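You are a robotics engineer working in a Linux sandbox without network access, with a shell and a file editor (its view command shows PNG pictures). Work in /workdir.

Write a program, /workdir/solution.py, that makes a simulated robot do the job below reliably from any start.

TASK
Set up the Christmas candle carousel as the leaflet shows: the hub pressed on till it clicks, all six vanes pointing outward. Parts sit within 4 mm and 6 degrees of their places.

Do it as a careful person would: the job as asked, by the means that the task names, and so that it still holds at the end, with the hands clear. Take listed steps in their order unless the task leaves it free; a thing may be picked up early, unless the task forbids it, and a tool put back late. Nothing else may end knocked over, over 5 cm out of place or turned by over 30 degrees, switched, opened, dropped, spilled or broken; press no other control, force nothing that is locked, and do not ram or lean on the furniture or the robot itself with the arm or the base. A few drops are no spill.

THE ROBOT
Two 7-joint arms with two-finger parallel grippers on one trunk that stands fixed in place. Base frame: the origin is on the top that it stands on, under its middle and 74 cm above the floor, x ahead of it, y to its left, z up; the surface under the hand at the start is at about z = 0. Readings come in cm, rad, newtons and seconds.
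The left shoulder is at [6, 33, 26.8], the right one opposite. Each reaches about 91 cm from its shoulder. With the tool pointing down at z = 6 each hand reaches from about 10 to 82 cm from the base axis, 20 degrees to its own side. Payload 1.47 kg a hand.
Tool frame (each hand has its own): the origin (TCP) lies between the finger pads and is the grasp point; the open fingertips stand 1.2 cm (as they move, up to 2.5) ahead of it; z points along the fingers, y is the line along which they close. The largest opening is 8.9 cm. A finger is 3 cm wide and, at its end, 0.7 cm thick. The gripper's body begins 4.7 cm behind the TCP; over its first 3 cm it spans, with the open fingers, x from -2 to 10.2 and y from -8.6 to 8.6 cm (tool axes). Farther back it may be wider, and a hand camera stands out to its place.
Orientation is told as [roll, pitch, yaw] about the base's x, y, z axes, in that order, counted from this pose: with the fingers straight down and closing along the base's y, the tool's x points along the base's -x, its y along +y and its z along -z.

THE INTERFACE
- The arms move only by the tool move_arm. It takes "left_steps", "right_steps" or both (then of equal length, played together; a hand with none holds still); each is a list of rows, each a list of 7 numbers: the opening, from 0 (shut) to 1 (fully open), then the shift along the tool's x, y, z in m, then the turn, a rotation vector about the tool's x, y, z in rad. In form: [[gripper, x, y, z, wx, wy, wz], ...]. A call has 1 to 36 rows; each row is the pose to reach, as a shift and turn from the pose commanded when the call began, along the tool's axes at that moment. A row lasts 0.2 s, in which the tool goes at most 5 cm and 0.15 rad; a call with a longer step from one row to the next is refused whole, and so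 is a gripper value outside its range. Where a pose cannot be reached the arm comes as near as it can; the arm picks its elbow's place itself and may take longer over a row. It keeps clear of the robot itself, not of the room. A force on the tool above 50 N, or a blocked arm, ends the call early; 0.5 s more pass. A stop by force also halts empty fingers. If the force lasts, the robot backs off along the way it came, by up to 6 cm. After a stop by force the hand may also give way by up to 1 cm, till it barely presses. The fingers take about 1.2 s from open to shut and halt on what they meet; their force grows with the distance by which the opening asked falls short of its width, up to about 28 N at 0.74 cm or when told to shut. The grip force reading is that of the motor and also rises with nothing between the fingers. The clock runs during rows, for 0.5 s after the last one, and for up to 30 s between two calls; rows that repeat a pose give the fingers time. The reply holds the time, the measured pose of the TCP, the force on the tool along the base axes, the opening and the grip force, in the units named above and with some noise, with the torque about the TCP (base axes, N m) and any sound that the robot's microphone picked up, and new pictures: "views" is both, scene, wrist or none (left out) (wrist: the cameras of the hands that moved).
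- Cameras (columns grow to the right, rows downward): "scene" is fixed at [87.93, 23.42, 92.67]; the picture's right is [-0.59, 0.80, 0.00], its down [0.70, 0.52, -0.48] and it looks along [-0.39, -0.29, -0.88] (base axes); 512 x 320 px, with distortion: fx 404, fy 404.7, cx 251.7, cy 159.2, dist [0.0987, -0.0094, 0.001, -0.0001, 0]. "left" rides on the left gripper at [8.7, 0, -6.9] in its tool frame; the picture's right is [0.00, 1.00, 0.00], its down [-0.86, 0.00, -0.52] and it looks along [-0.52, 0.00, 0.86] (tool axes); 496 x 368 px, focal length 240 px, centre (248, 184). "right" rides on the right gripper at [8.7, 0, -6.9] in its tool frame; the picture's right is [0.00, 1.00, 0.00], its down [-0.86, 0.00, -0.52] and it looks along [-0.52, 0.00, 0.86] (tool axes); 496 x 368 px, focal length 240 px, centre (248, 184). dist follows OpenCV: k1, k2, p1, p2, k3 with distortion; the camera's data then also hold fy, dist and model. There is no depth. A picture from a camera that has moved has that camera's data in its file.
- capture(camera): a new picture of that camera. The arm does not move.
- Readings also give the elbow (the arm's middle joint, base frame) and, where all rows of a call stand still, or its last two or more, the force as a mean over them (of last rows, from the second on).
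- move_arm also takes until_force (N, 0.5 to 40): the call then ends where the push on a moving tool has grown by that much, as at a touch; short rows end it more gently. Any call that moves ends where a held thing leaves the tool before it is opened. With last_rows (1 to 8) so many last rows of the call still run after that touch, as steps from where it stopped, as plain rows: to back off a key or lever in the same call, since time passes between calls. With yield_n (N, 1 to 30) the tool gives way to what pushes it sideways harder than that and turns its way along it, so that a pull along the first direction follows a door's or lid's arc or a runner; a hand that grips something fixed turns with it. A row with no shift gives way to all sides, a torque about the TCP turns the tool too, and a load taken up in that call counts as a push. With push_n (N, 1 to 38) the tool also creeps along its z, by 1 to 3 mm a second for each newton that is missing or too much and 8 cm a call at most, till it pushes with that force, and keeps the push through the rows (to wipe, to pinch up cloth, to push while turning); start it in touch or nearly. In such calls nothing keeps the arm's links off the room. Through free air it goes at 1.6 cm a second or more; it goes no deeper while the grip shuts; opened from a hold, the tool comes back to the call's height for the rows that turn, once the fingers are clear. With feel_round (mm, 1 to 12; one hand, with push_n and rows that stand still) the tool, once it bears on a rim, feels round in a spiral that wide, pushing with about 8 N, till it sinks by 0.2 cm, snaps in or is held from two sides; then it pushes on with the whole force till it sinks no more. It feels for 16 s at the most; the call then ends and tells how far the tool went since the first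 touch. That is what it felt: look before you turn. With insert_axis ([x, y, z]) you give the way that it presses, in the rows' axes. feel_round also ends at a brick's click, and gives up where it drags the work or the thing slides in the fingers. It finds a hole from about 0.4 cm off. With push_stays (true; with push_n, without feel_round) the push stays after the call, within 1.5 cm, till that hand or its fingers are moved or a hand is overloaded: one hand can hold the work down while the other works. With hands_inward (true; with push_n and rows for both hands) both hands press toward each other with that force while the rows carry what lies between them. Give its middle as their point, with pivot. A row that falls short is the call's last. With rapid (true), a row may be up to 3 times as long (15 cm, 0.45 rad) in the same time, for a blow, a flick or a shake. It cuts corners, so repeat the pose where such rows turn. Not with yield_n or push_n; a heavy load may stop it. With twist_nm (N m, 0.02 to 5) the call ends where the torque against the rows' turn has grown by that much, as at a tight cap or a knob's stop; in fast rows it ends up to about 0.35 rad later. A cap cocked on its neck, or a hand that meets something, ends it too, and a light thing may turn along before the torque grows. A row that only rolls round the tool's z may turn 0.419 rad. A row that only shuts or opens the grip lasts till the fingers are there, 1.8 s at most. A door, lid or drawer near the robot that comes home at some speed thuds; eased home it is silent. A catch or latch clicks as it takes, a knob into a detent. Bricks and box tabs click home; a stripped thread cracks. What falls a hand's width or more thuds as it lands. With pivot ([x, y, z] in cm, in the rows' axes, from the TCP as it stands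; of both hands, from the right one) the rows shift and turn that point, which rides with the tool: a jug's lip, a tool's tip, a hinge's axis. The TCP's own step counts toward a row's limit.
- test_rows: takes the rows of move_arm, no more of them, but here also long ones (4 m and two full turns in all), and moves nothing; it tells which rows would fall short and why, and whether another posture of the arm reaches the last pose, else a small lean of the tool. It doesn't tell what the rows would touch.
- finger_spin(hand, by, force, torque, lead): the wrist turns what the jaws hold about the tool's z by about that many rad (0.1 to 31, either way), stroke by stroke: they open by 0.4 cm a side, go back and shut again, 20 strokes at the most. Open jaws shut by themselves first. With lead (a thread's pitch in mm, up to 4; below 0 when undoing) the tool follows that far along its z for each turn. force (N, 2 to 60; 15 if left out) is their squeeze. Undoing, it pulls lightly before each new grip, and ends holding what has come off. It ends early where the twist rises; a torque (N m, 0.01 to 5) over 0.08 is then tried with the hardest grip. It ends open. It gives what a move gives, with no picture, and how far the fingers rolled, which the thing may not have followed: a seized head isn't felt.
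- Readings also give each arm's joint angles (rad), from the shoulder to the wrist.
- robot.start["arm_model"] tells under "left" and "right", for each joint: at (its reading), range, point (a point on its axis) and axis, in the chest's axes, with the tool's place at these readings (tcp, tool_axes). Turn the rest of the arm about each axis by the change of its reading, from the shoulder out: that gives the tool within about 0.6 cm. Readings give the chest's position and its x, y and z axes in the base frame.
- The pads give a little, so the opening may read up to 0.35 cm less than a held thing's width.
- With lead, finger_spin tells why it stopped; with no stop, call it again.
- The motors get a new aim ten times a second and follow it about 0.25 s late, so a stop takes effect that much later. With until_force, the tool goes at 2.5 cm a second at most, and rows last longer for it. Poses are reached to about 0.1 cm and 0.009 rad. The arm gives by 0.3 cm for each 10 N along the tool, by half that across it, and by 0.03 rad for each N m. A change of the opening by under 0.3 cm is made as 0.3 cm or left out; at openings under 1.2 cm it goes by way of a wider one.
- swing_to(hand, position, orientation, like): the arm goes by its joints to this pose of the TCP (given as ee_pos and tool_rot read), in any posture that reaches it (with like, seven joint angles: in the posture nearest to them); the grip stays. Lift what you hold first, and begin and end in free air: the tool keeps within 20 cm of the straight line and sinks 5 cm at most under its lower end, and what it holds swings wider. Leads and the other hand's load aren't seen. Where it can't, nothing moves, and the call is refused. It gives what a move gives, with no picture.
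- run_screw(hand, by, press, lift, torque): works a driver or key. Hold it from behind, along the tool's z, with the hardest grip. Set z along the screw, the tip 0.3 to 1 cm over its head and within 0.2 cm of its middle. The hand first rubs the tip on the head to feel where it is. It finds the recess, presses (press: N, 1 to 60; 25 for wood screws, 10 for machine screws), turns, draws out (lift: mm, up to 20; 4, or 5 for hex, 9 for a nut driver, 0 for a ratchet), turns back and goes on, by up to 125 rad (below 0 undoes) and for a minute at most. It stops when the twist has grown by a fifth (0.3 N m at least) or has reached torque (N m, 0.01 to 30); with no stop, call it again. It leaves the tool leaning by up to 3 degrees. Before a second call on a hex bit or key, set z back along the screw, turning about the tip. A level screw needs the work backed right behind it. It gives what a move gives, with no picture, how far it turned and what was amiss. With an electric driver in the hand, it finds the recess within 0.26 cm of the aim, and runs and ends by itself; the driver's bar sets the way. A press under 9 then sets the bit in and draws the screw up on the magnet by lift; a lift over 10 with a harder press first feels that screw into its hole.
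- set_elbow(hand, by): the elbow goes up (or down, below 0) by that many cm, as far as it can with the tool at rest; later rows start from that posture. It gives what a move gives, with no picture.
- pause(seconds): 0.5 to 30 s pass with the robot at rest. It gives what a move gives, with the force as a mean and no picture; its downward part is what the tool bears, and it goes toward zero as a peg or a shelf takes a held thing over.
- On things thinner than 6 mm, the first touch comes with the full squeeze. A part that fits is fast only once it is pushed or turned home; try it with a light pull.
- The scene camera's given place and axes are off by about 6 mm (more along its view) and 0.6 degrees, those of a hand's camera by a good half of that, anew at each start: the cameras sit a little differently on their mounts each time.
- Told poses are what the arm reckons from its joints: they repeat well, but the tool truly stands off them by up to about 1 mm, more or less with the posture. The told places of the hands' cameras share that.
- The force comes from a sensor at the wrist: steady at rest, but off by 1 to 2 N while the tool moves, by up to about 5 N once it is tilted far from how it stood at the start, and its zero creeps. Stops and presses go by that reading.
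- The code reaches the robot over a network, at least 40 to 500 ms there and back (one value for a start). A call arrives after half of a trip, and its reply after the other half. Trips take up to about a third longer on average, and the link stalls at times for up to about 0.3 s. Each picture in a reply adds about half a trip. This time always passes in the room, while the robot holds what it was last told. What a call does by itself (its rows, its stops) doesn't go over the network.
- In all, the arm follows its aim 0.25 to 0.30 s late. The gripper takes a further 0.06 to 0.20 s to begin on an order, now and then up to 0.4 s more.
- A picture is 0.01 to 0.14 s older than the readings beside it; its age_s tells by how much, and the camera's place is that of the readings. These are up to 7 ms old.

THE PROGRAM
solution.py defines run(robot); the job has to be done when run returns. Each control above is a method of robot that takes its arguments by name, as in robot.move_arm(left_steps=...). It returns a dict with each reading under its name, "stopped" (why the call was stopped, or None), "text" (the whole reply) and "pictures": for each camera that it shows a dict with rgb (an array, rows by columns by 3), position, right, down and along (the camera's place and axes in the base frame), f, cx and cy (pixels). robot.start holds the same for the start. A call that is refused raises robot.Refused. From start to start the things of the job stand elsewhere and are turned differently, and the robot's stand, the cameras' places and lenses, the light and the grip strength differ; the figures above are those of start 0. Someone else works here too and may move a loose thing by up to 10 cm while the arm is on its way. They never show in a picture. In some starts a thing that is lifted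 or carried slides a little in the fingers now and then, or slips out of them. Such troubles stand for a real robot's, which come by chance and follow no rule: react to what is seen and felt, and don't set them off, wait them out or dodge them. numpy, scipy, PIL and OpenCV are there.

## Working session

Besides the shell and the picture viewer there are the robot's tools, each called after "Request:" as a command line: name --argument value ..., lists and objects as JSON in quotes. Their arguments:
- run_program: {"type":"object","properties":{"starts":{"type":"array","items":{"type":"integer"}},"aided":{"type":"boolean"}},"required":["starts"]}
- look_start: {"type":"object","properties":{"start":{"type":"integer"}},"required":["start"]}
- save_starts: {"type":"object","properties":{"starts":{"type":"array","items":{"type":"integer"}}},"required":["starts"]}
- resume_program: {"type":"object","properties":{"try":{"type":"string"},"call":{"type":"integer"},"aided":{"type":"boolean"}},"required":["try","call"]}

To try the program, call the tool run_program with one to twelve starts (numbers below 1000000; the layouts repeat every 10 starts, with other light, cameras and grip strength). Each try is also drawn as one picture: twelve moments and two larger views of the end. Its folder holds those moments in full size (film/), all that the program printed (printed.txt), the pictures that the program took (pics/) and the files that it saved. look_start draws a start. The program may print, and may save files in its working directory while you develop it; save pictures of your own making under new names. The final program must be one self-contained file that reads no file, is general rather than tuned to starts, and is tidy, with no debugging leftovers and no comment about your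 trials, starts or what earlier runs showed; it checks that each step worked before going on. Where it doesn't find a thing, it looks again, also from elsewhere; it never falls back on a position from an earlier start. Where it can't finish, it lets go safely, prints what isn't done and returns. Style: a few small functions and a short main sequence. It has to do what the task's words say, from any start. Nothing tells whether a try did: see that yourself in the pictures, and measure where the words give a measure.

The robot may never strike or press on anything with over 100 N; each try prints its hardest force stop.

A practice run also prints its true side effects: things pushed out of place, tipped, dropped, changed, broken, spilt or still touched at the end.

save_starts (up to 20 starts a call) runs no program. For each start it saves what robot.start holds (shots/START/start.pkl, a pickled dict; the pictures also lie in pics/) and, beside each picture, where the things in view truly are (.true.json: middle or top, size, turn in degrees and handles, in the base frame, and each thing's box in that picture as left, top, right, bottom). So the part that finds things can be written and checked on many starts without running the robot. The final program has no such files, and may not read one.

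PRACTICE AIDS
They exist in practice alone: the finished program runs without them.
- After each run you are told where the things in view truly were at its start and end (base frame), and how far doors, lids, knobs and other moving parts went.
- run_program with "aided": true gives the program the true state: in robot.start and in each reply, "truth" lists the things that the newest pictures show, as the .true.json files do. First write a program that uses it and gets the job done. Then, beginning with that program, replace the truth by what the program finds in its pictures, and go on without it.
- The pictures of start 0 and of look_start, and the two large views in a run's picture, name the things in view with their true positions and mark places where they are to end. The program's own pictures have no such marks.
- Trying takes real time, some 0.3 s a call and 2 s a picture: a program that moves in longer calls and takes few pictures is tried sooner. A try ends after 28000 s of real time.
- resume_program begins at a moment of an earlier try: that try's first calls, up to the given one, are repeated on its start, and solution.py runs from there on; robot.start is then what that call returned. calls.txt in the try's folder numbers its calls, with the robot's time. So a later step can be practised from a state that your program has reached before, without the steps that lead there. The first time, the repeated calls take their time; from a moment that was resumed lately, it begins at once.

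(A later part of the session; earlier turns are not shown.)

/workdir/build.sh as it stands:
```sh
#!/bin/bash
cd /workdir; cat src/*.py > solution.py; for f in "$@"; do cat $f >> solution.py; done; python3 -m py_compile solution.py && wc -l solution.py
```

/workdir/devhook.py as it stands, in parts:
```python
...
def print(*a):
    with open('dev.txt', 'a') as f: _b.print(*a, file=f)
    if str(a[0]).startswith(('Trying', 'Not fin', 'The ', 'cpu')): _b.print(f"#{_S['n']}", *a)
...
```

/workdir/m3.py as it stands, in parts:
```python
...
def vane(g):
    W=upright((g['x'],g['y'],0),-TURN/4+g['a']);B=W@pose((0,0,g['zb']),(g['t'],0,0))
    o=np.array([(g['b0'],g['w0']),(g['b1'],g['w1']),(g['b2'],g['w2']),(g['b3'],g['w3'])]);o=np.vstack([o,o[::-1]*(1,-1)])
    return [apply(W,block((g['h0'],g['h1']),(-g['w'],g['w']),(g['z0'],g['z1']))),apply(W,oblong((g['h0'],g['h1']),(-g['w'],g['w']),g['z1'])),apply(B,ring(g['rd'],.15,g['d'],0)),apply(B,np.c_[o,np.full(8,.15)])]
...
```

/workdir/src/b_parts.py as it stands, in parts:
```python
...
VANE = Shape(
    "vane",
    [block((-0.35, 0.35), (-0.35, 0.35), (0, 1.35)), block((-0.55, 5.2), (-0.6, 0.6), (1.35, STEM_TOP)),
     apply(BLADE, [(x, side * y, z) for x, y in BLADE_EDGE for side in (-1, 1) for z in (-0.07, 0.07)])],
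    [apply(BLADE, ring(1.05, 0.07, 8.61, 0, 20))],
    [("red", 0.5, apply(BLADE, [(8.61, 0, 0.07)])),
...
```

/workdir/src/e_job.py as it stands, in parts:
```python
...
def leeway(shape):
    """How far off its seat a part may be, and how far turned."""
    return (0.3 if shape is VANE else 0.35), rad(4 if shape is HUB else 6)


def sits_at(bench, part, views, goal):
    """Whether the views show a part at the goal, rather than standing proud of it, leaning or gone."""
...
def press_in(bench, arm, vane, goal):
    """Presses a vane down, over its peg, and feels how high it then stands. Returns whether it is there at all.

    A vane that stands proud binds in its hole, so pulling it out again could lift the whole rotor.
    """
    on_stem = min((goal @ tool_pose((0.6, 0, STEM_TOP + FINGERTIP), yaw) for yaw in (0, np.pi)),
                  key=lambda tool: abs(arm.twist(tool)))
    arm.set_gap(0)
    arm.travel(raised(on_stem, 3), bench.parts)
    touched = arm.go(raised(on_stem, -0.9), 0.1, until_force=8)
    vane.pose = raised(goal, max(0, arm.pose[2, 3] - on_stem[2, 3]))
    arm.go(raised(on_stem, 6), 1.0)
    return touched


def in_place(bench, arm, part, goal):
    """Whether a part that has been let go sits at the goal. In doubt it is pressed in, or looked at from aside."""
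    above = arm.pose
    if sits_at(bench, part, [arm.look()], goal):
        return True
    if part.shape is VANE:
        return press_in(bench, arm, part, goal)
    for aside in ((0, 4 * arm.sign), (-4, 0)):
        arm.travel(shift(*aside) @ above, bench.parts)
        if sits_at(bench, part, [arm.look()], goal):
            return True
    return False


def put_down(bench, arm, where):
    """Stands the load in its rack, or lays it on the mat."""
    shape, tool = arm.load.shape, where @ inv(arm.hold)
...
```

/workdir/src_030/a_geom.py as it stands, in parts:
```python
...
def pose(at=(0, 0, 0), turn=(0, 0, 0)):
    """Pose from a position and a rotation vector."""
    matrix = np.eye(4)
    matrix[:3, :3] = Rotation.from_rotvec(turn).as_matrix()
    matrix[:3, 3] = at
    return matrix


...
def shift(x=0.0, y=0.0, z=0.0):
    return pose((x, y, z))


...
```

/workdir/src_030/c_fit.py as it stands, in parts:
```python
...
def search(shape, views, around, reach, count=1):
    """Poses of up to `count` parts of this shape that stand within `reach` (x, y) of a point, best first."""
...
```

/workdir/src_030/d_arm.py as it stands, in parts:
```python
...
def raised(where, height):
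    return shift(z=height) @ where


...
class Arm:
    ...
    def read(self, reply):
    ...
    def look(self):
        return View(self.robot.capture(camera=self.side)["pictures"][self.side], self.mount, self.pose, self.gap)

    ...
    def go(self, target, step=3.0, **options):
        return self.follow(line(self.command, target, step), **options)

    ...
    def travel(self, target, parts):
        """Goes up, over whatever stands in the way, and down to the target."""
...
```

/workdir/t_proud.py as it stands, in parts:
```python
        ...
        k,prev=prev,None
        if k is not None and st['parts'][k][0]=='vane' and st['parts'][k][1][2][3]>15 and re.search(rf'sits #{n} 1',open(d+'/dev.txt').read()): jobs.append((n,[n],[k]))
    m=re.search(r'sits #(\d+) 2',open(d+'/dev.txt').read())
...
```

```bash
cd /workdir && python3 - <<'E'
p='src/e_job.py'; s=open(p).read()
old='''    arm.travel(raised(on_stem, 3), bench.parts)
    touched = arm.go(raised(on_stem, -0.9), 0.1, until_force=8)
    vane.pose = raised(goal, max(0, arm.pose[2, 3] - on_stem[2, 3]))
    arm.go(raised(on_stem, 6), 1.0)
    return touched
'''
new='''    arm.travel(raised(on_stem, 2), bench.parts)
    arm.go(raised(on_stem, -1), 0.1, until_force=8)
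    height = arm.pose[2, 3] - on_stem[2, 3]
    vane.pose = raised(goal, max(0, height))
    arm.go(raised(on_stem, 6), 1.0)
    return height > -0.6
'''
assert old in s
open(p,'w').write(s.replace(old,new))
E
./build.sh devhook.py inject6.py
```

```text
1321 solution.py
```

Request:
run_program --starts '[29,1,6,12,4,7]' --aided true

```text
start 29: the program ran to its end; ended at 805 s after 335 calls; force stops 0; side effects: none; picture: runs/033_start29/film.png
truly, at the start (base frame, cm): white turntable middle [44.3, 21.7, 10.0], turned 90.0 degrees; wooden fir tree middle [58.8, 4.5, 4.3], turned 90.0 degrees; wooden fir tree middle [58.8, 11.5, 4.3], turned 90.0 degrees; turned pillar middle [41.8, 4.5, 8.7], turned 90.0 degrees; turned pillar middle [41.8, 11.0, 8.7], turned 90.0 degrees; red cross beam middle [65.8, 15.5, 1.7], turned 90.0 degrees; short ivory candle middle [50.3, 3.0, 4.6], turned 90.0 degrees; short ivory candle middle [51.5, 7.5, 4.6], turned 90.0 degrees; short ivory candle middle [50.3, 12.0, 4.6], turned 90.0 degrees; short ivory candle middle [51.5, 16.5, 4.6], turned 90.0 degrees; wooden vane middle [63.3, -35.1, 4.0], turned -90.0 degrees; wooden vane middle [53.3, -35.1, 4.0], turned -90.0 degrees; wooden vane middle [43.3, -35.1, 4.0], turned -90.0 degrees; wooden vane middle [63.3, -48.1, 4.0], turned -90.0 degrees; wooden vane middle [53.3, -48.1, 4.0], turned -90.0 degrees; wooden vane middle [43.3, -48.1, 4.0], turned -90.0 degrees
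truly, at the end (base frame, cm): white turntable middle [51.8, -13.5, 11.9], turned 90.0 degrees; wooden fir tree middle [55.4, -13.5, 8.4], turned 180.0 degrees; wooden fir tree middle [48.3, -13.5, 8.4], turned 179.0 degrees; turned pillar middle [51.8, -21.0, 10.4], turned 60.0 degrees; turned pillar middle [51.8, -6.0, 10.4], turned 120.0 degrees; red cross beam middle [51.8, -13.6, 16.9], turned 90.0 degrees; short ivory candle middle [58.4, -20.0, 6.6], turned 0.0 degrees; short ivory candle middle [58.3, -7.0, 6.6], turned 120.0 degrees; short ivory candle middle [45.3, -7.0, 6.6], turned 60.0 degrees; short ivory candle middle [45.3, -20.0, 6.6], turned 60.0 degrees; wooden vane middle [58.5, -9.6, 21.1], turned 30.0 degrees; wooden vane middle [51.8, -5.8, 21.1], turned 90.0 degrees; wooden vane middle [45.1, -9.7, 21.1], turned 150.0 degrees; wooden vane middle [58.5, -17.4, 21.1], turned -30.0 degrees; wooden vane middle [45.2, -17.5, 21.1], turned -150.0 degrees; wooden vane middle [51.9, -21.3, 21.1], turned -90.0 degrees
#196 Trying again: stopped in row 5 (left hand): the held thing left the tool; the commanded pose is now the measured one
#225 The hub has clicked.
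#238 Trying (test): vane left proud, mode 1
#246 Trying (test): pressed #246 True height 0.00
#306 Trying (test): vane left proud, mode 1
#334 Trying (test): pressed #334 True height 0.04
#334 The carousel is set up.
#335 cpu 61.620659963

start 1: the program ran to its end; ended at 734 s after 313 calls; force stops 0; side effects: none; picture: runs/033_start1/film.png
truly, at the start (base frame, cm): white turntable middle [44.3, 21.7, 10.0], turned 90.0 degrees; wooden fir tree middle [58.8, 4.5, 4.3], turned 90.0 degrees; wooden fir tree middle [58.8, 11.5, 4.3], turned 90.0 degrees; turned pillar middle [41.8, 4.5, 8.7], turned 90.0 degrees; turned pillar middle [41.8, 11.0, 8.7], turned 90.0 degrees; red cross beam middle [65.8, 15.5, 1.7], turned 90.0 degrees; short ivory candle middle [50.3, 3.0, 4.6], turned 90.0 degrees; short ivory candle middle [51.5, 7.5, 4.6], turned 90.0 degrees; short ivory candle middle [50.3, 12.0, 4.6], turned 90.0 degrees; short ivory candle middle [51.5, 16.5, 4.6], turned 90.0 degrees; wooden vane middle [63.3, -35.1, 4.0], turned -90.0 degrees; wooden vane middle [53.3, -35.1, 4.0], turned -90.0 degrees; wooden vane middle [43.3, -35.1, 4.0], turned -90.0 degrees; wooden vane middle [63.3, -48.1, 4.0], turned -90.0 degrees; wooden vane middle [53.3, -48.1, 4.0], turned -90.0 degrees; wooden vane middle [43.3, -48.1, 4.0], turned -90.0 degrees
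truly, at the end (base frame, cm): white turntable middle [51.9, -13.5, 11.9], turned 90.0 degrees; wooden fir tree middle [55.4, -13.5, 8.4], turned -179.0 degrees; wooden fir tree middle [48.3, -13.5, 8.4], turned -169.0 degrees; turned pillar middle [51.9, -21.0, 10.4], turned -30.0 degrees; turned pillar middle [51.9, -6.0, 10.4], turned 120.0 degrees; red cross beam middle [51.9, -13.5, 16.9], turned 90.0 degrees; short ivory candle middle [58.4, -20.1, 6.6], turned 0.0 degrees; short ivory candle middle [58.4, -7.0, 6.6], turned 120.0 degrees; short ivory candle middle [45.4, -7.0, 6.6], turned 60.0 degrees; short ivory candle middle [45.4, -20.0, 6.6], turned 60.0 degrees; wooden vane middle [58.5, -9.6, 21.1], turned 31.0 degrees; wooden vane middle [51.8, -5.8, 21.1], turned 91.0 degrees; wooden vane middle [45.1, -9.8, 21.1], turned 151.0 degrees; wooden vane middle [58.6, -17.3, 21.1], turned -29.0 degrees; wooden vane middle [45.3, -17.5, 21.1], turned -149.0 degrees; wooden vane middle [52.1, -21.3, 21.3], turned -89.0 degrees
#207 The hub has clicked.
#220 Trying (test): vane left proud, mode 0
#228 Trying (test): pressed #228 True height 0.00
#288 Trying (test): vane left proud, mode 0
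#312 The carousel is set up.
#313 cpu 68.942469943

start 6: the program ran to its end; ended at 859 s after 318 calls; force stops 0; side effects: none; picture: runs/033_start6/film.png
truly, at the start (base frame, cm): white turntable middle [39.3, 21.7, 10.0], turned 90.0 degrees; wooden fir tree middle [53.8, 4.5, 4.3], turned 90.0 degrees; wooden fir tree middle [53.8, 11.5, 4.3], turned 90.0 degrees; turned pillar middle [36.8, 4.5, 8.7], turned 90.0 degrees; turned pillar middle [36.8, 11.0, 8.7], turned 90.0 degrees; red cross beam middle [60.8, 15.5, 1.7], turned 90.0 degrees; short ivory candle middle [45.3, 3.0, 4.6], turned 90.0 degrees; short ivory candle middle [46.5, 7.5, 4.6], turned 90.0 degrees; short ivory candle middle [45.3, 12.0, 4.6], turned 90.0 degrees; short ivory candle middle [46.5, 16.5, 4.6], turned 90.0 degrees; wooden vane middle [58.3, -35.1, 4.0], turned -90.0 degrees; wooden vane middle [48.3, -35.1, 4.0], turned -90.0 degrees; wooden vane middle [38.3, -35.1, 4.0], turned -90.0 degrees; wooden vane middle [58.3, -48.1, 4.0], turned -90.0 degrees; wooden vane middle [48.3, -48.1, 4.0], turned -90.0 degrees; wooden vane middle [38.3, -48.1, 4.0], turned -90.0 degrees
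truly, at the end (base frame, cm): white turntable middle [46.9, -13.5, 11.9], turned 90.0 degrees; wooden fir tree middle [50.5, -13.5, 8.4], turned -180.0 degrees; wooden fir tree middle [43.3, -13.5, 8.4], turned -179.0 degrees; turned pillar middle [46.9, -21.0, 10.4], turned 60.0 degrees; turned pillar middle [46.8, -6.0, 10.4], turned 120.0 degrees; red cross beam middle [46.9, -13.6, 16.9], turned 90.0 degrees; short ivory candle middle [53.4, -20.0, 6.6], turned 0.0 degrees; short ivory candle middle [53.4, -7.1, 6.6], turned 150.0 degrees; short ivory candle middle [40.4, -7.0, 6.6], turned 60.0 degrees; short ivory candle middle [40.4, -20.1, 6.6], turned 60.0 degrees; wooden vane middle [53.6, -9.7, 21.1], turned 29.0 degrees; wooden vane middle [47.0, -5.8, 21.1], turned 89.0 degrees; wooden vane middle [40.2, -9.6, 21.1], turned 149.0 degrees; wooden vane middle [53.5, -17.5, 21.1], turned -31.0 degrees; wooden vane middle [40.1, -17.3, 21.1], turned -151.0 degrees; wooden vane middle [46.8, -21.3, 21.4], turned -91.0 degrees
#212 The hub has clicked.
#225 Trying (test): vane left proud, mode 1
#233 Trying (test): pressed #233 True height 0.00
#293 Trying (test): vane left proud, mode 1
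#316 The carousel is set up.
#318 cpu 55.450572686

start 12: the program ran to its end; ended at 818 s after 338 calls; force stops 0; side effects: none; picture: runs/033_start12/film.png
truly, at the start (base frame, cm): white turntable middle [39.3, 21.7, 10.0], turned 90.0 degrees; wooden fir tree middle [53.8, 4.5, 4.3], turned 90.0 degrees; wooden fir tree middle [53.8, 11.5, 4.3], turned 90.0 degrees; turned pillar middle [36.8, 4.5, 8.7], turned 90.0 degrees; turned pillar middle [36.8, 11.0, 8.7], turned 90.0 degrees; red cross beam middle [60.8, 15.5, 1.7], turned 90.0 degrees; short ivory candle middle [45.3, 3.0, 4.6], turned 90.0 degrees; short ivory candle middle [46.5, 7.5, 4.6], turned 90.0 degrees; short ivory candle middle [45.3, 12.0, 4.6], turned 90.0 degrees; short ivory candle middle [46.5, 16.5, 4.6], turned 90.0 degrees; wooden vane middle [58.3, -35.1, 4.0], turned -90.0 degrees; wooden vane middle [48.3, -35.1, 4.0], turned -90.0 degrees; wooden vane middle [38.3, -35.1, 4.0], turned -90.0 degrees; wooden vane middle [58.3, -48.1, 4.0], turned -90.0 degrees; wooden vane middle [48.3, -48.1, 4.0], turned -90.0 degrees; wooden vane middle [38.3, -48.1, 4.0], turned -90.0 degrees
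truly, at the end (base frame, cm): white turntable middle [46.8, -13.5, 11.9], turned 93.0 degrees; wooden fir tree middle [50.4, -13.4, 8.4], turned -179.0 degrees; wooden fir tree middle [43.3, -13.7, 8.4], turned -179.0 degrees; turned pillar middle [46.8, -21.0, 10.4], turned 56.0 degrees; turned pillar middle [46.8, -6.0, 10.4], turned 89.0 degrees; red cross beam middle [46.8, -13.6, 16.9], turned 90.0 degrees; short ivory candle middle [53.3, -20.0, 6.6], turned 0.0 degrees; short ivory candle middle [53.3, -7.0, 6.6], turned 150.0 degrees; short ivory candle middle [40.3, -7.0, 6.6], turned 60.0 degrees; short ivory candle middle [40.3, -20.0, 6.6], turned 58.0 degrees; wooden vane middle [53.4, -9.5, 21.1], turned 31.0 degrees; wooden vane middle [49.2, 2.7, 2.8], turned -108.0 degrees; wooden vane middle [40.0, -9.8, 21.1], turned 151.0 degrees; wooden vane middle [53.6, -17.3, 21.1], turned -29.0 degrees; wooden vane middle [40.2, -17.6, 21.1], turned -149.0 degrees; wooden vane middle [47.0, -21.3, 21.1], turned -89.0 degrees
#209 The hub has clicked.
#221 Trying (test): vane dropped
#293 Trying (test): pressed #293 True height 0.02
#336 Trying (test): pressed #336 False height 0.00
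#336 Not finished: not every vane sits in the hub. Still to be fitted: 1 x vane.
#338 cpu 58.987963438

start 4: the program ran to its end; ended at 835 s after 323 calls; force stops 0; side effects: none; picture: runs/033_start4/film.png
truly, at the start (base frame, cm): white turntable middle [39.3, 21.7, 10.0], turned 90.0 degrees; wooden fir tree middle [53.8, 4.5, 4.3], turned 90.0 degrees; wooden fir tree middle [53.8, 11.5, 4.3], turned 90.0 degrees; turned pillar middle [36.8, 4.5, 8.7], turned 90.0 degrees; turned pillar middle [36.8, 11.0, 8.7], turned 90.0 degrees; red cross beam middle [60.8, 15.5, 1.7], turned 90.0 degrees; short ivory candle middle [45.3, 3.0, 4.6], turned 90.0 degrees; short ivory candle middle [46.5, 7.5, 4.6], turned 90.0 degrees; short ivory candle middle [45.3, 12.0, 4.6], turned 90.0 degrees; short ivory candle middle [46.5, 16.5, 4.6], turned 90.0 degrees; wooden vane middle [58.3, -35.1, 4.0], turned -90.0 degrees; wooden vane middle [48.3, -35.1, 4.0], turned -90.0 degrees; wooden vane middle [38.3, -35.1, 4.0], turned -90.0 degrees; wooden vane middle [58.3, -48.1, 4.0], turned -90.0 degrees; wooden vane middle [48.3, -48.1, 4.0], turned -90.0 degrees; wooden vane middle [38.3, -48.1, 4.0], turned -90.0 degrees
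truly, at the end (base frame, cm): white turntable middle [46.8, -13.5, 11.9], turned 91.0 degrees; wooden fir tree middle [50.4, -13.5, 8.4], turned -180.0 degrees; wooden fir tree middle [43.2, -13.6, 8.4], turned -170.0 degrees; turned pillar middle [46.8, -21.0, 10.4], turned 59.0 degrees; turned pillar middle [46.8, -6.0, 10.4], turned 120.0 degrees; red cross beam middle [46.8, -13.5, 16.9], turned 90.0 degrees; short ivory candle middle [53.3, -20.0, 6.6], turned 0.0 degrees; short ivory candle middle [53.3, -7.0, 6.6], turned 150.0 degrees; short ivory candle middle [40.3, -20.0, 6.6], turned 59.0 degrees; wooden vane middle [53.4, -9.5, 21.1], turned 31.0 degrees; wooden vane middle [46.6, -5.8, 21.1], turned 91.0 degrees; wooden vane middle [40.0, -9.8, 21.1], turned 151.0 degrees; wooden vane middle [53.6, -17.2, 21.1], turned -29.0 degrees; wooden vane middle [40.2, -17.5, 21.1], turned -149.0 degrees; wooden vane middle [47.0, -21.3, 21.1], turned -89.0 degrees; green vane hub middle [46.8, -13.5, 20.9], turned 31.0 degrees
#209 The hub has clicked.
#222 Trying (test): vane left proud, mode 0
#231 Trying (test): pressed #231 True height 0.00
#293 Trying (test): vane left proud, mode 0
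#301 Trying (test): pressed #301 True height 0.02
#321 The carousel is set up.
#323 cpu 61.20418887

start 7: the program ran to its end; ended at 740 s after 316 calls; force stops 0; side effects: none; picture: runs/033_start7/film.png
truly, at the start (base frame, cm): white turntable middle [39.3, 21.7, 10.0], turned 90.0 degrees; wooden fir tree middle [53.8, 4.5, 4.3], turned 90.0 degrees; wooden fir tree middle [53.8, 11.5, 4.3], turned 90.0 degrees; turned pillar middle [36.8, 4.5, 8.7], turned 90.0 degrees; turned pillar middle [36.8, 11.0, 8.7], turned 90.0 degrees; red cross beam middle [60.8, 15.5, 1.7], turned 90.0 degrees; short ivory candle middle [45.3, 3.0, 4.6], turned 90.0 degrees; short ivory candle middle [46.5, 7.5, 4.6], turned 90.0 degrees; short ivory candle middle [45.3, 12.0, 4.6], turned 90.0 degrees; short ivory candle middle [46.5, 16.5, 4.6], turned 90.0 degrees; wooden vane middle [58.3, -35.1, 4.0], turned -90.0 degrees; wooden vane middle [48.3, -35.1, 4.0], turned -90.0 degrees; wooden vane middle [38.3, -35.1, 4.0], turned -90.0 degrees; wooden vane middle [58.3, -48.1, 4.0], turned -90.0 degrees; wooden vane middle [48.3, -48.1, 4.0], turned -90.0 degrees; wooden vane middle [38.3, -48.1, 4.0], turned -90.0 degrees
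truly, at the end (base frame, cm): white turntable middle [46.8, -13.5, 11.9], turned 90.0 degrees; wooden fir tree middle [50.4, -13.5, 8.4], turned 180.0 degrees; wooden fir tree middle [43.2, -13.5, 8.4], turned 179.0 degrees; turned pillar middle [46.8, -21.0, 10.4], turned 57.0 degrees; turned pillar middle [46.8, -6.0, 10.4], turned 90.0 degrees; red cross beam middle [46.8, -13.5, 16.9], turned 90.0 degrees; short ivory candle middle [53.3, -20.0, 6.6], turned 0.0 degrees; short ivory candle middle [53.3, -7.0, 6.6], turned 149.0 degrees; short ivory candle middle [40.3, -7.0, 6.6], turned 60.0 degrees; short ivory candle middle [40.3, -20.0, 6.6], turned 60.0 degrees; wooden vane middle [53.4, -9.5, 21.1], turned 31.0 degrees; wooden vane middle [46.7, -5.8, 21.1], turned 91.0 degrees; wooden vane middle [40.0, -9.7, 21.1], turned 151.0 degrees; wooden vane middle [53.6, -17.3, 21.1], turned -29.0 degrees; wooden vane middle [40.2, -17.5, 21.1], turned -149.0 degrees; wooden vane middle [46.9, -21.3, 21.1], turned -89.0 degrees
#209 The hub has clicked.
#270 Trying (test): vane left proud, mode 3
#314 Trying (test): pressed #314 True height 0.03
#314 The carousel is set up.
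#316 cpu 64.215505863
```

```bash
cd /workdir && grep -E -A3 "left proud" runs/033_start6/dev.txt runs/033_start1/dev.txt | grep -E "release|sits" | cut -c1-170; python3 - <<'E'
p='src/e_job.py'; s=open(p).read()
old='''    above = arm.pose
    if sits_at(bench, part, [arm.look()], goal):
        return True
    if part.shape is VANE:
        return press_in(bench, arm, part, goal)
    for aside in ((0, 4 * arm.sign), (-4, 0)):
        arm.travel(shift(*aside) @ above, bench.parts)
        if sits_at(bench, part, [arm.look()], goal):
            return True
    return False
'''
new='''    if part.shape is VANE:
        went_down = (part.pose - goal)[2, 3] < leeway(VANE)[0]
        return (went_down and sits_at(bench, part, [arm.look()], goal)) or press_in(bench, arm, part, goal)
    above = arm.pose
    for aside in (None, (0, 4 * arm.sign), (-4, 0)):
        if aside:
            arm.travel(shift(*aside) @ above, bench.parts)
        if sits_at(bench, part, [arm.look()], goal):
            return True
    return False
'''
assert old in s
open(p,'w').write(s.replace(old,new))
import glob,re,numpy as np
H=[]
for d in glob.glob('runs/03[13]_*'):
    hub=None;skip=False
    for l in open(d+'/dev.txt'):
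        m=re.search(r'fit hub \[ *(\S+) +(\S+) +([\d.]+) *\] yaw\S+ tilt\[ *(\S+) +([-\d.]+)',l)
        if m: hub=[float(x) for x in m.groups()]
        if '(test): vane' in l: skip=True
        m=re.search(r'release #\d+ at \[ *(\S+) +(\S+) +([\d.]+)',l)
        if m and hub and 19.3<float(m[3])<22 and abs(np.hypot(float(m[1])-hub[0],float(m[2])-hub[1])-2.6)<.5:
            z=hub[2]+.68-np.radians(hub[3])*(float(m[1])-hub[0])-np.radians(hub[4])*(float(m[2])-hub[1])
            if not skip: H.append(float(m[3])-z)
        if m: skip=False
print(len(H),np.percentile(H,[0,5,50,95,100]).round(2))
E
./build.sh devhook.py inject6.py
```

```text
runs/033_start6/dev.txt-  release #225 at [ 46.88 -10.91  20.46] yaw89.4 tilt[0.5 0.2]
runs/033_start6/dev.txt-  sits #228 1 False vane [-0.09 -0.04  0.58] [-0.3  6.2  0.4] TRUE-est [ 0.02 -0.01 -0.07] yaw90.0 tilt7
runs/033_start6/dev.txt-  release #293 at [ 46.88 -16.15  20.35] yaw-90.7 tilt[-1.5 -0.8]
runs/033_start6/dev.txt-  sits #296 1 True vane [-0.03  0.01  0.28] [ 0.   3.4 -0.2] TRUE-est [-0.09  0.04  0.15] yaw-91.0 tilt6
runs/033_start1/dev.txt-  release #220 at [ 51.88 -10.79  20.43] yaw90.4 tilt[0.7 0.1]
runs/033_start1/dev.txt-  sits #223 1 False vane [-0.12 -0.06  0.33] [-0.1  5.8  0.2] TRUE-est [-0.08 -0.1   0.08] yaw91.0 tilt7
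runs/033_start1/dev.txt-  release #288 at [ 52.05 -16.04  20.21] yaw-89.4 tilt[-0.8 -0.9]
runs/033_start1/dev.txt-  sits #291 1 True vane [-0.04  0.03  0.29] [-2.   3.   0.3] TRUE-est [-0.05 -0.05  0.02] yaw-89.0 tilt6
72 [-0.11 -0.06  0.02  0.16  0.38]
1321 solution.py
```

Request:
run_program --starts '[1,6,29]' --aided true

```text
start 1: the program ran to its end; ended at 789 s after 331 calls; force stops 0; side effects: none; picture: runs/034_start1/film.png
truly, at the start (base frame, cm): white turntable middle [44.3, 21.7, 10.0], turned 90.0 degrees; wooden fir tree middle [58.8, 4.5, 4.3], turned 90.0 degrees; wooden fir tree middle [58.8, 11.5, 4.3], turned 90.0 degrees; turned pillar middle [41.8, 4.5, 8.7], turned 90.0 degrees; turned pillar middle [41.8, 11.0, 8.7], turned 90.0 degrees; red cross beam middle [65.8, 15.5, 1.7], turned 90.0 degrees; short ivory candle middle [50.3, 3.0, 4.6], turned 90.0 degrees; short ivory candle middle [51.5, 7.5, 4.6], turned 90.0 degrees; short ivory candle middle [50.3, 12.0, 4.6], turned 90.0 degrees; short ivory candle middle [51.5, 16.5, 4.6], turned 90.0 degrees; wooden vane middle [63.3, -35.1, 4.0], turned -90.0 degrees; wooden vane middle [53.3, -35.1, 4.0], turned -90.0 degrees; wooden vane middle [43.3, -35.1, 4.0], turned -90.0 degrees; wooden vane middle [63.3, -48.1, 4.0], turned -90.0 degrees; wooden vane middle [53.3, -48.1, 4.0], turned -90.0 degrees; wooden vane middle [43.3, -48.1, 4.0], turned -90.0 degrees
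truly, at the end (base frame, cm): white turntable middle [51.8, -13.5, 11.9], turned 91.0 degrees; wooden fir tree middle [55.4, -13.5, 8.4], turned -179.0 degrees; wooden fir tree middle [48.3, -13.5, 8.4], turned 172.0 degrees; turned pillar middle [51.8, -21.0, 10.4], turned 30.0 degrees; turned pillar middle [51.8, -6.0, 10.4], turned 120.0 degrees; red cross beam middle [51.8, -13.5, 16.9], turned 90.0 degrees; short ivory candle middle [58.3, -20.1, 6.6], turned -15.0 degrees; short ivory candle middle [58.4, -7.0, 6.6], turned 120.0 degrees; short ivory candle middle [45.3, -7.0, 6.6], turned 57.0 degrees; short ivory candle middle [45.3, -20.0, 6.6], turned 60.0 degrees; wooden vane middle [58.5, -9.6, 21.1], turned 30.0 degrees; wooden vane middle [51.8, -5.8, 21.1], turned 90.0 degrees; wooden vane middle [45.1, -9.6, 21.1], turned 150.0 degrees; wooden vane middle [58.5, -17.4, 21.1], turned -30.0 degrees; wooden vane middle [45.1, -17.4, 21.1], turned -150.0 degrees; wooden vane middle [51.9, -21.3, 21.1], turned -90.0 degrees
#224 The hub has clicked.
#237 Trying (test): vane left proud, mode 0
#244 Trying (test): pressed #244 True height 0.00
#304 Trying (test): vane left proud, mode 0
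#311 Trying (test): pressed #311 True height 0.00
#330 The carousel is set up.
#331 cpu 72.070319399

start 6: the program ran to its end; ended at 864 s after 315 calls; force stops 0; side effects: none; picture: runs/034_start6/film.png
truly, at the start (base frame, cm): white turntable middle [39.3, 21.7, 10.0], turned 90.0 degrees; wooden fir tree middle [53.8, 4.5, 4.3], turned 90.0 degrees; wooden fir tree middle [53.8, 11.5, 4.3], turned 90.0 degrees; turned pillar middle [36.8, 4.5, 8.7], turned 90.0 degrees; turned pillar middle [36.8, 11.0, 8.7], turned 90.0 degrees; red cross beam middle [60.8, 15.5, 1.7], turned 90.0 degrees; short ivory candle middle [45.3, 3.0, 4.6], turned 90.0 degrees; short ivory candle middle [46.5, 7.5, 4.6], turned 90.0 degrees; short ivory candle middle [45.3, 12.0, 4.6], turned 90.0 degrees; short ivory candle middle [46.5, 16.5, 4.6], turned 90.0 degrees; wooden vane middle [58.3, -35.1, 4.0], turned -90.0 degrees; wooden vane middle [48.3, -35.1, 4.0], turned -90.0 degrees; wooden vane middle [38.3, -35.1, 4.0], turned -90.0 degrees; wooden vane middle [58.3, -48.1, 4.0], turned -90.0 degrees; wooden vane middle [48.3, -48.1, 4.0], turned -90.0 degrees; wooden vane middle [38.3, -48.1, 4.0], turned -90.0 degrees
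truly, at the end (base frame, cm): white turntable middle [46.9, -13.5, 11.9], turned 90.0 degrees; wooden fir tree middle [50.4, -13.6, 8.4], turned -180.0 degrees; wooden fir tree middle [43.3, -13.5, 8.4], turned 179.0 degrees; turned pillar middle [46.8, -21.0, 10.4], turned 60.0 degrees; turned pillar middle [46.8, -6.0, 10.4], turned 120.0 degrees; red cross beam middle [46.8, -13.6, 16.9], turned 90.0 degrees; short ivory candle middle [53.4, -20.0, 6.6], turned 0.0 degrees; short ivory candle middle [53.4, -7.0, 6.6], turned 150.0 degrees; short ivory candle middle [40.3, -7.1, 6.6], turned 60.0 degrees; short ivory candle middle [40.4, -20.1, 6.6], turned 60.0 degrees; wooden vane middle [53.5, -9.6, 21.1], turned 30.0 degrees; wooden vane middle [46.9, -5.8, 21.1], turned 90.0 degrees; wooden vane middle [40.2, -9.6, 21.1], turned 150.0 degrees; wooden vane middle [53.6, -17.4, 21.1], turned -30.0 degrees; wooden vane middle [40.2, -17.4, 21.1], turned -150.0 degrees; wooden vane middle [46.9, -21.3, 21.1], turned -90.0 degrees
#206 The hub has clicked.
#219 Trying (test): vane left proud, mode 1
#226 Trying (test): pressed #226 True height 0.00
#286 Trying (test): vane left proud, mode 1
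#293 Trying (test): pressed #293 True height 0.00
#313 The carousel is set up.
#315 cpu 58.737035714

start 29: the program ran to its end; ended at 783 s after 321 calls; force stops 0; side effects: none; picture: runs/034_start29/film.png
truly, at the start (base frame, cm): white turntable middle [44.3, 21.7, 10.0], turned 90.0 degrees; wooden fir tree middle [58.8, 4.5, 4.3], turned 90.0 degrees; wooden fir tree middle [58.8, 11.5, 4.3], turned 90.0 degrees; turned pillar middle [41.8, 4.5, 8.7], turned 90.0 degrees; turned pillar middle [41.8, 11.0, 8.7], turned 90.0 degrees; red cross beam middle [65.8, 15.5, 1.7], turned 90.0 degrees; short ivory candle middle [50.3, 3.0, 4.6], turned 90.0 degrees; short ivory candle middle [51.5, 7.5, 4.6], turned 90.0 degrees; short ivory candle middle [50.3, 12.0, 4.6], turned 90.0 degrees; short ivory candle middle [51.5, 16.5, 4.6], turned 90.0 degrees; wooden vane middle [63.3, -35.1, 4.0], turned -90.0 degrees; wooden vane middle [53.3, -35.1, 4.0], turned -90.0 degrees; wooden vane middle [43.3, -35.1, 4.0], turned -90.0 degrees; wooden vane middle [63.3, -48.1, 4.0], turned -90.0 degrees; wooden vane middle [53.3, -48.1, 4.0], turned -90.0 degrees; wooden vane middle [43.3, -48.1, 4.0], turned -90.0 degrees
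truly, at the end (base frame, cm): white turntable middle [51.8, -13.5, 11.9], turned 91.0 degrees; wooden fir tree middle [55.4, -13.5, 8.4], turned -180.0 degrees; wooden fir tree middle [48.2, -13.6, 8.4], turned -172.0 degrees; turned pillar middle [51.8, -21.0, 10.4], turned 60.0 degrees; turned pillar middle [51.8, -6.0, 10.4], turned 121.0 degrees; red cross beam middle [51.8, -13.5, 16.9], turned 90.0 degrees; short ivory candle middle [58.3, -20.0, 6.6], turned 0.0 degrees; short ivory candle middle [58.3, -7.0, 6.6], turned 120.0 degrees; short ivory candle middle [45.3, -7.0, 6.6], turned 60.0 degrees; short ivory candle middle [45.3, -20.0, 6.6], turned 60.0 degrees; wooden vane middle [58.5, -9.6, 21.1], turned 30.0 degrees; wooden vane middle [51.8, -5.8, 21.1], turned 90.0 degrees; wooden vane middle [45.1, -9.6, 21.1], turned 150.0 degrees; wooden vane middle [58.5, -17.4, 21.1], turned -30.0 degrees; wooden vane middle [45.1, -17.4, 21.1], turned -150.0 degrees; wooden vane middle [51.8, -21.3, 21.1], turned -90.0 degrees
#207 The hub has clicked.
#220 Trying (test): vane left proud, mode 1
#227 Trying (test): pressed #227 True height 0.00
#276 Trying (test): vane left proud, mode 1
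#283 Trying (test): pressed #283 True height 0.04
#320 The carousel is set up.
#321 cpu 58.45443658
```

```bash
cd /workdir && ./build.sh && awk 'length>120' solution.py; grep -n -i -E "truth|pickle|open\(|debug|test|trial|start [0-9]|import " solution.py; python3 - <<'E'
import ast,re
src=open('/workdir/solution.py').read(); t=ast.parse(src)
names=[n.name for n in ast.walk(t) if isinstance(n,(ast.FunctionDef,ast.ClassDef))]+[x.id for n in t.body if isinstance(n,ast.Assign) for x in n.targets if isinstance(x,ast.Name)]
print('unused:',[n for n in names if len(re.findall(r'\b'+n+r'\b',src))<2])
E
rm -rf src_035; cp -r src src_035; cp solution.py solution_035.py; md5sum solution.py
```

```text
1219 solution.py
6:from itertools import product
8:import cv2
9:import numpy as np
10:from scipy.spatial import ConvexHull
11:from scipy.spatial.transform import Rotation
348:        def across(trial):
350:                                   for (view, _, where, _), (points, normals) in zip(sights(trial), edges)])
unused: []
6f3b0d0916964ade1b37c3a7ad2a3576  solution.py
```

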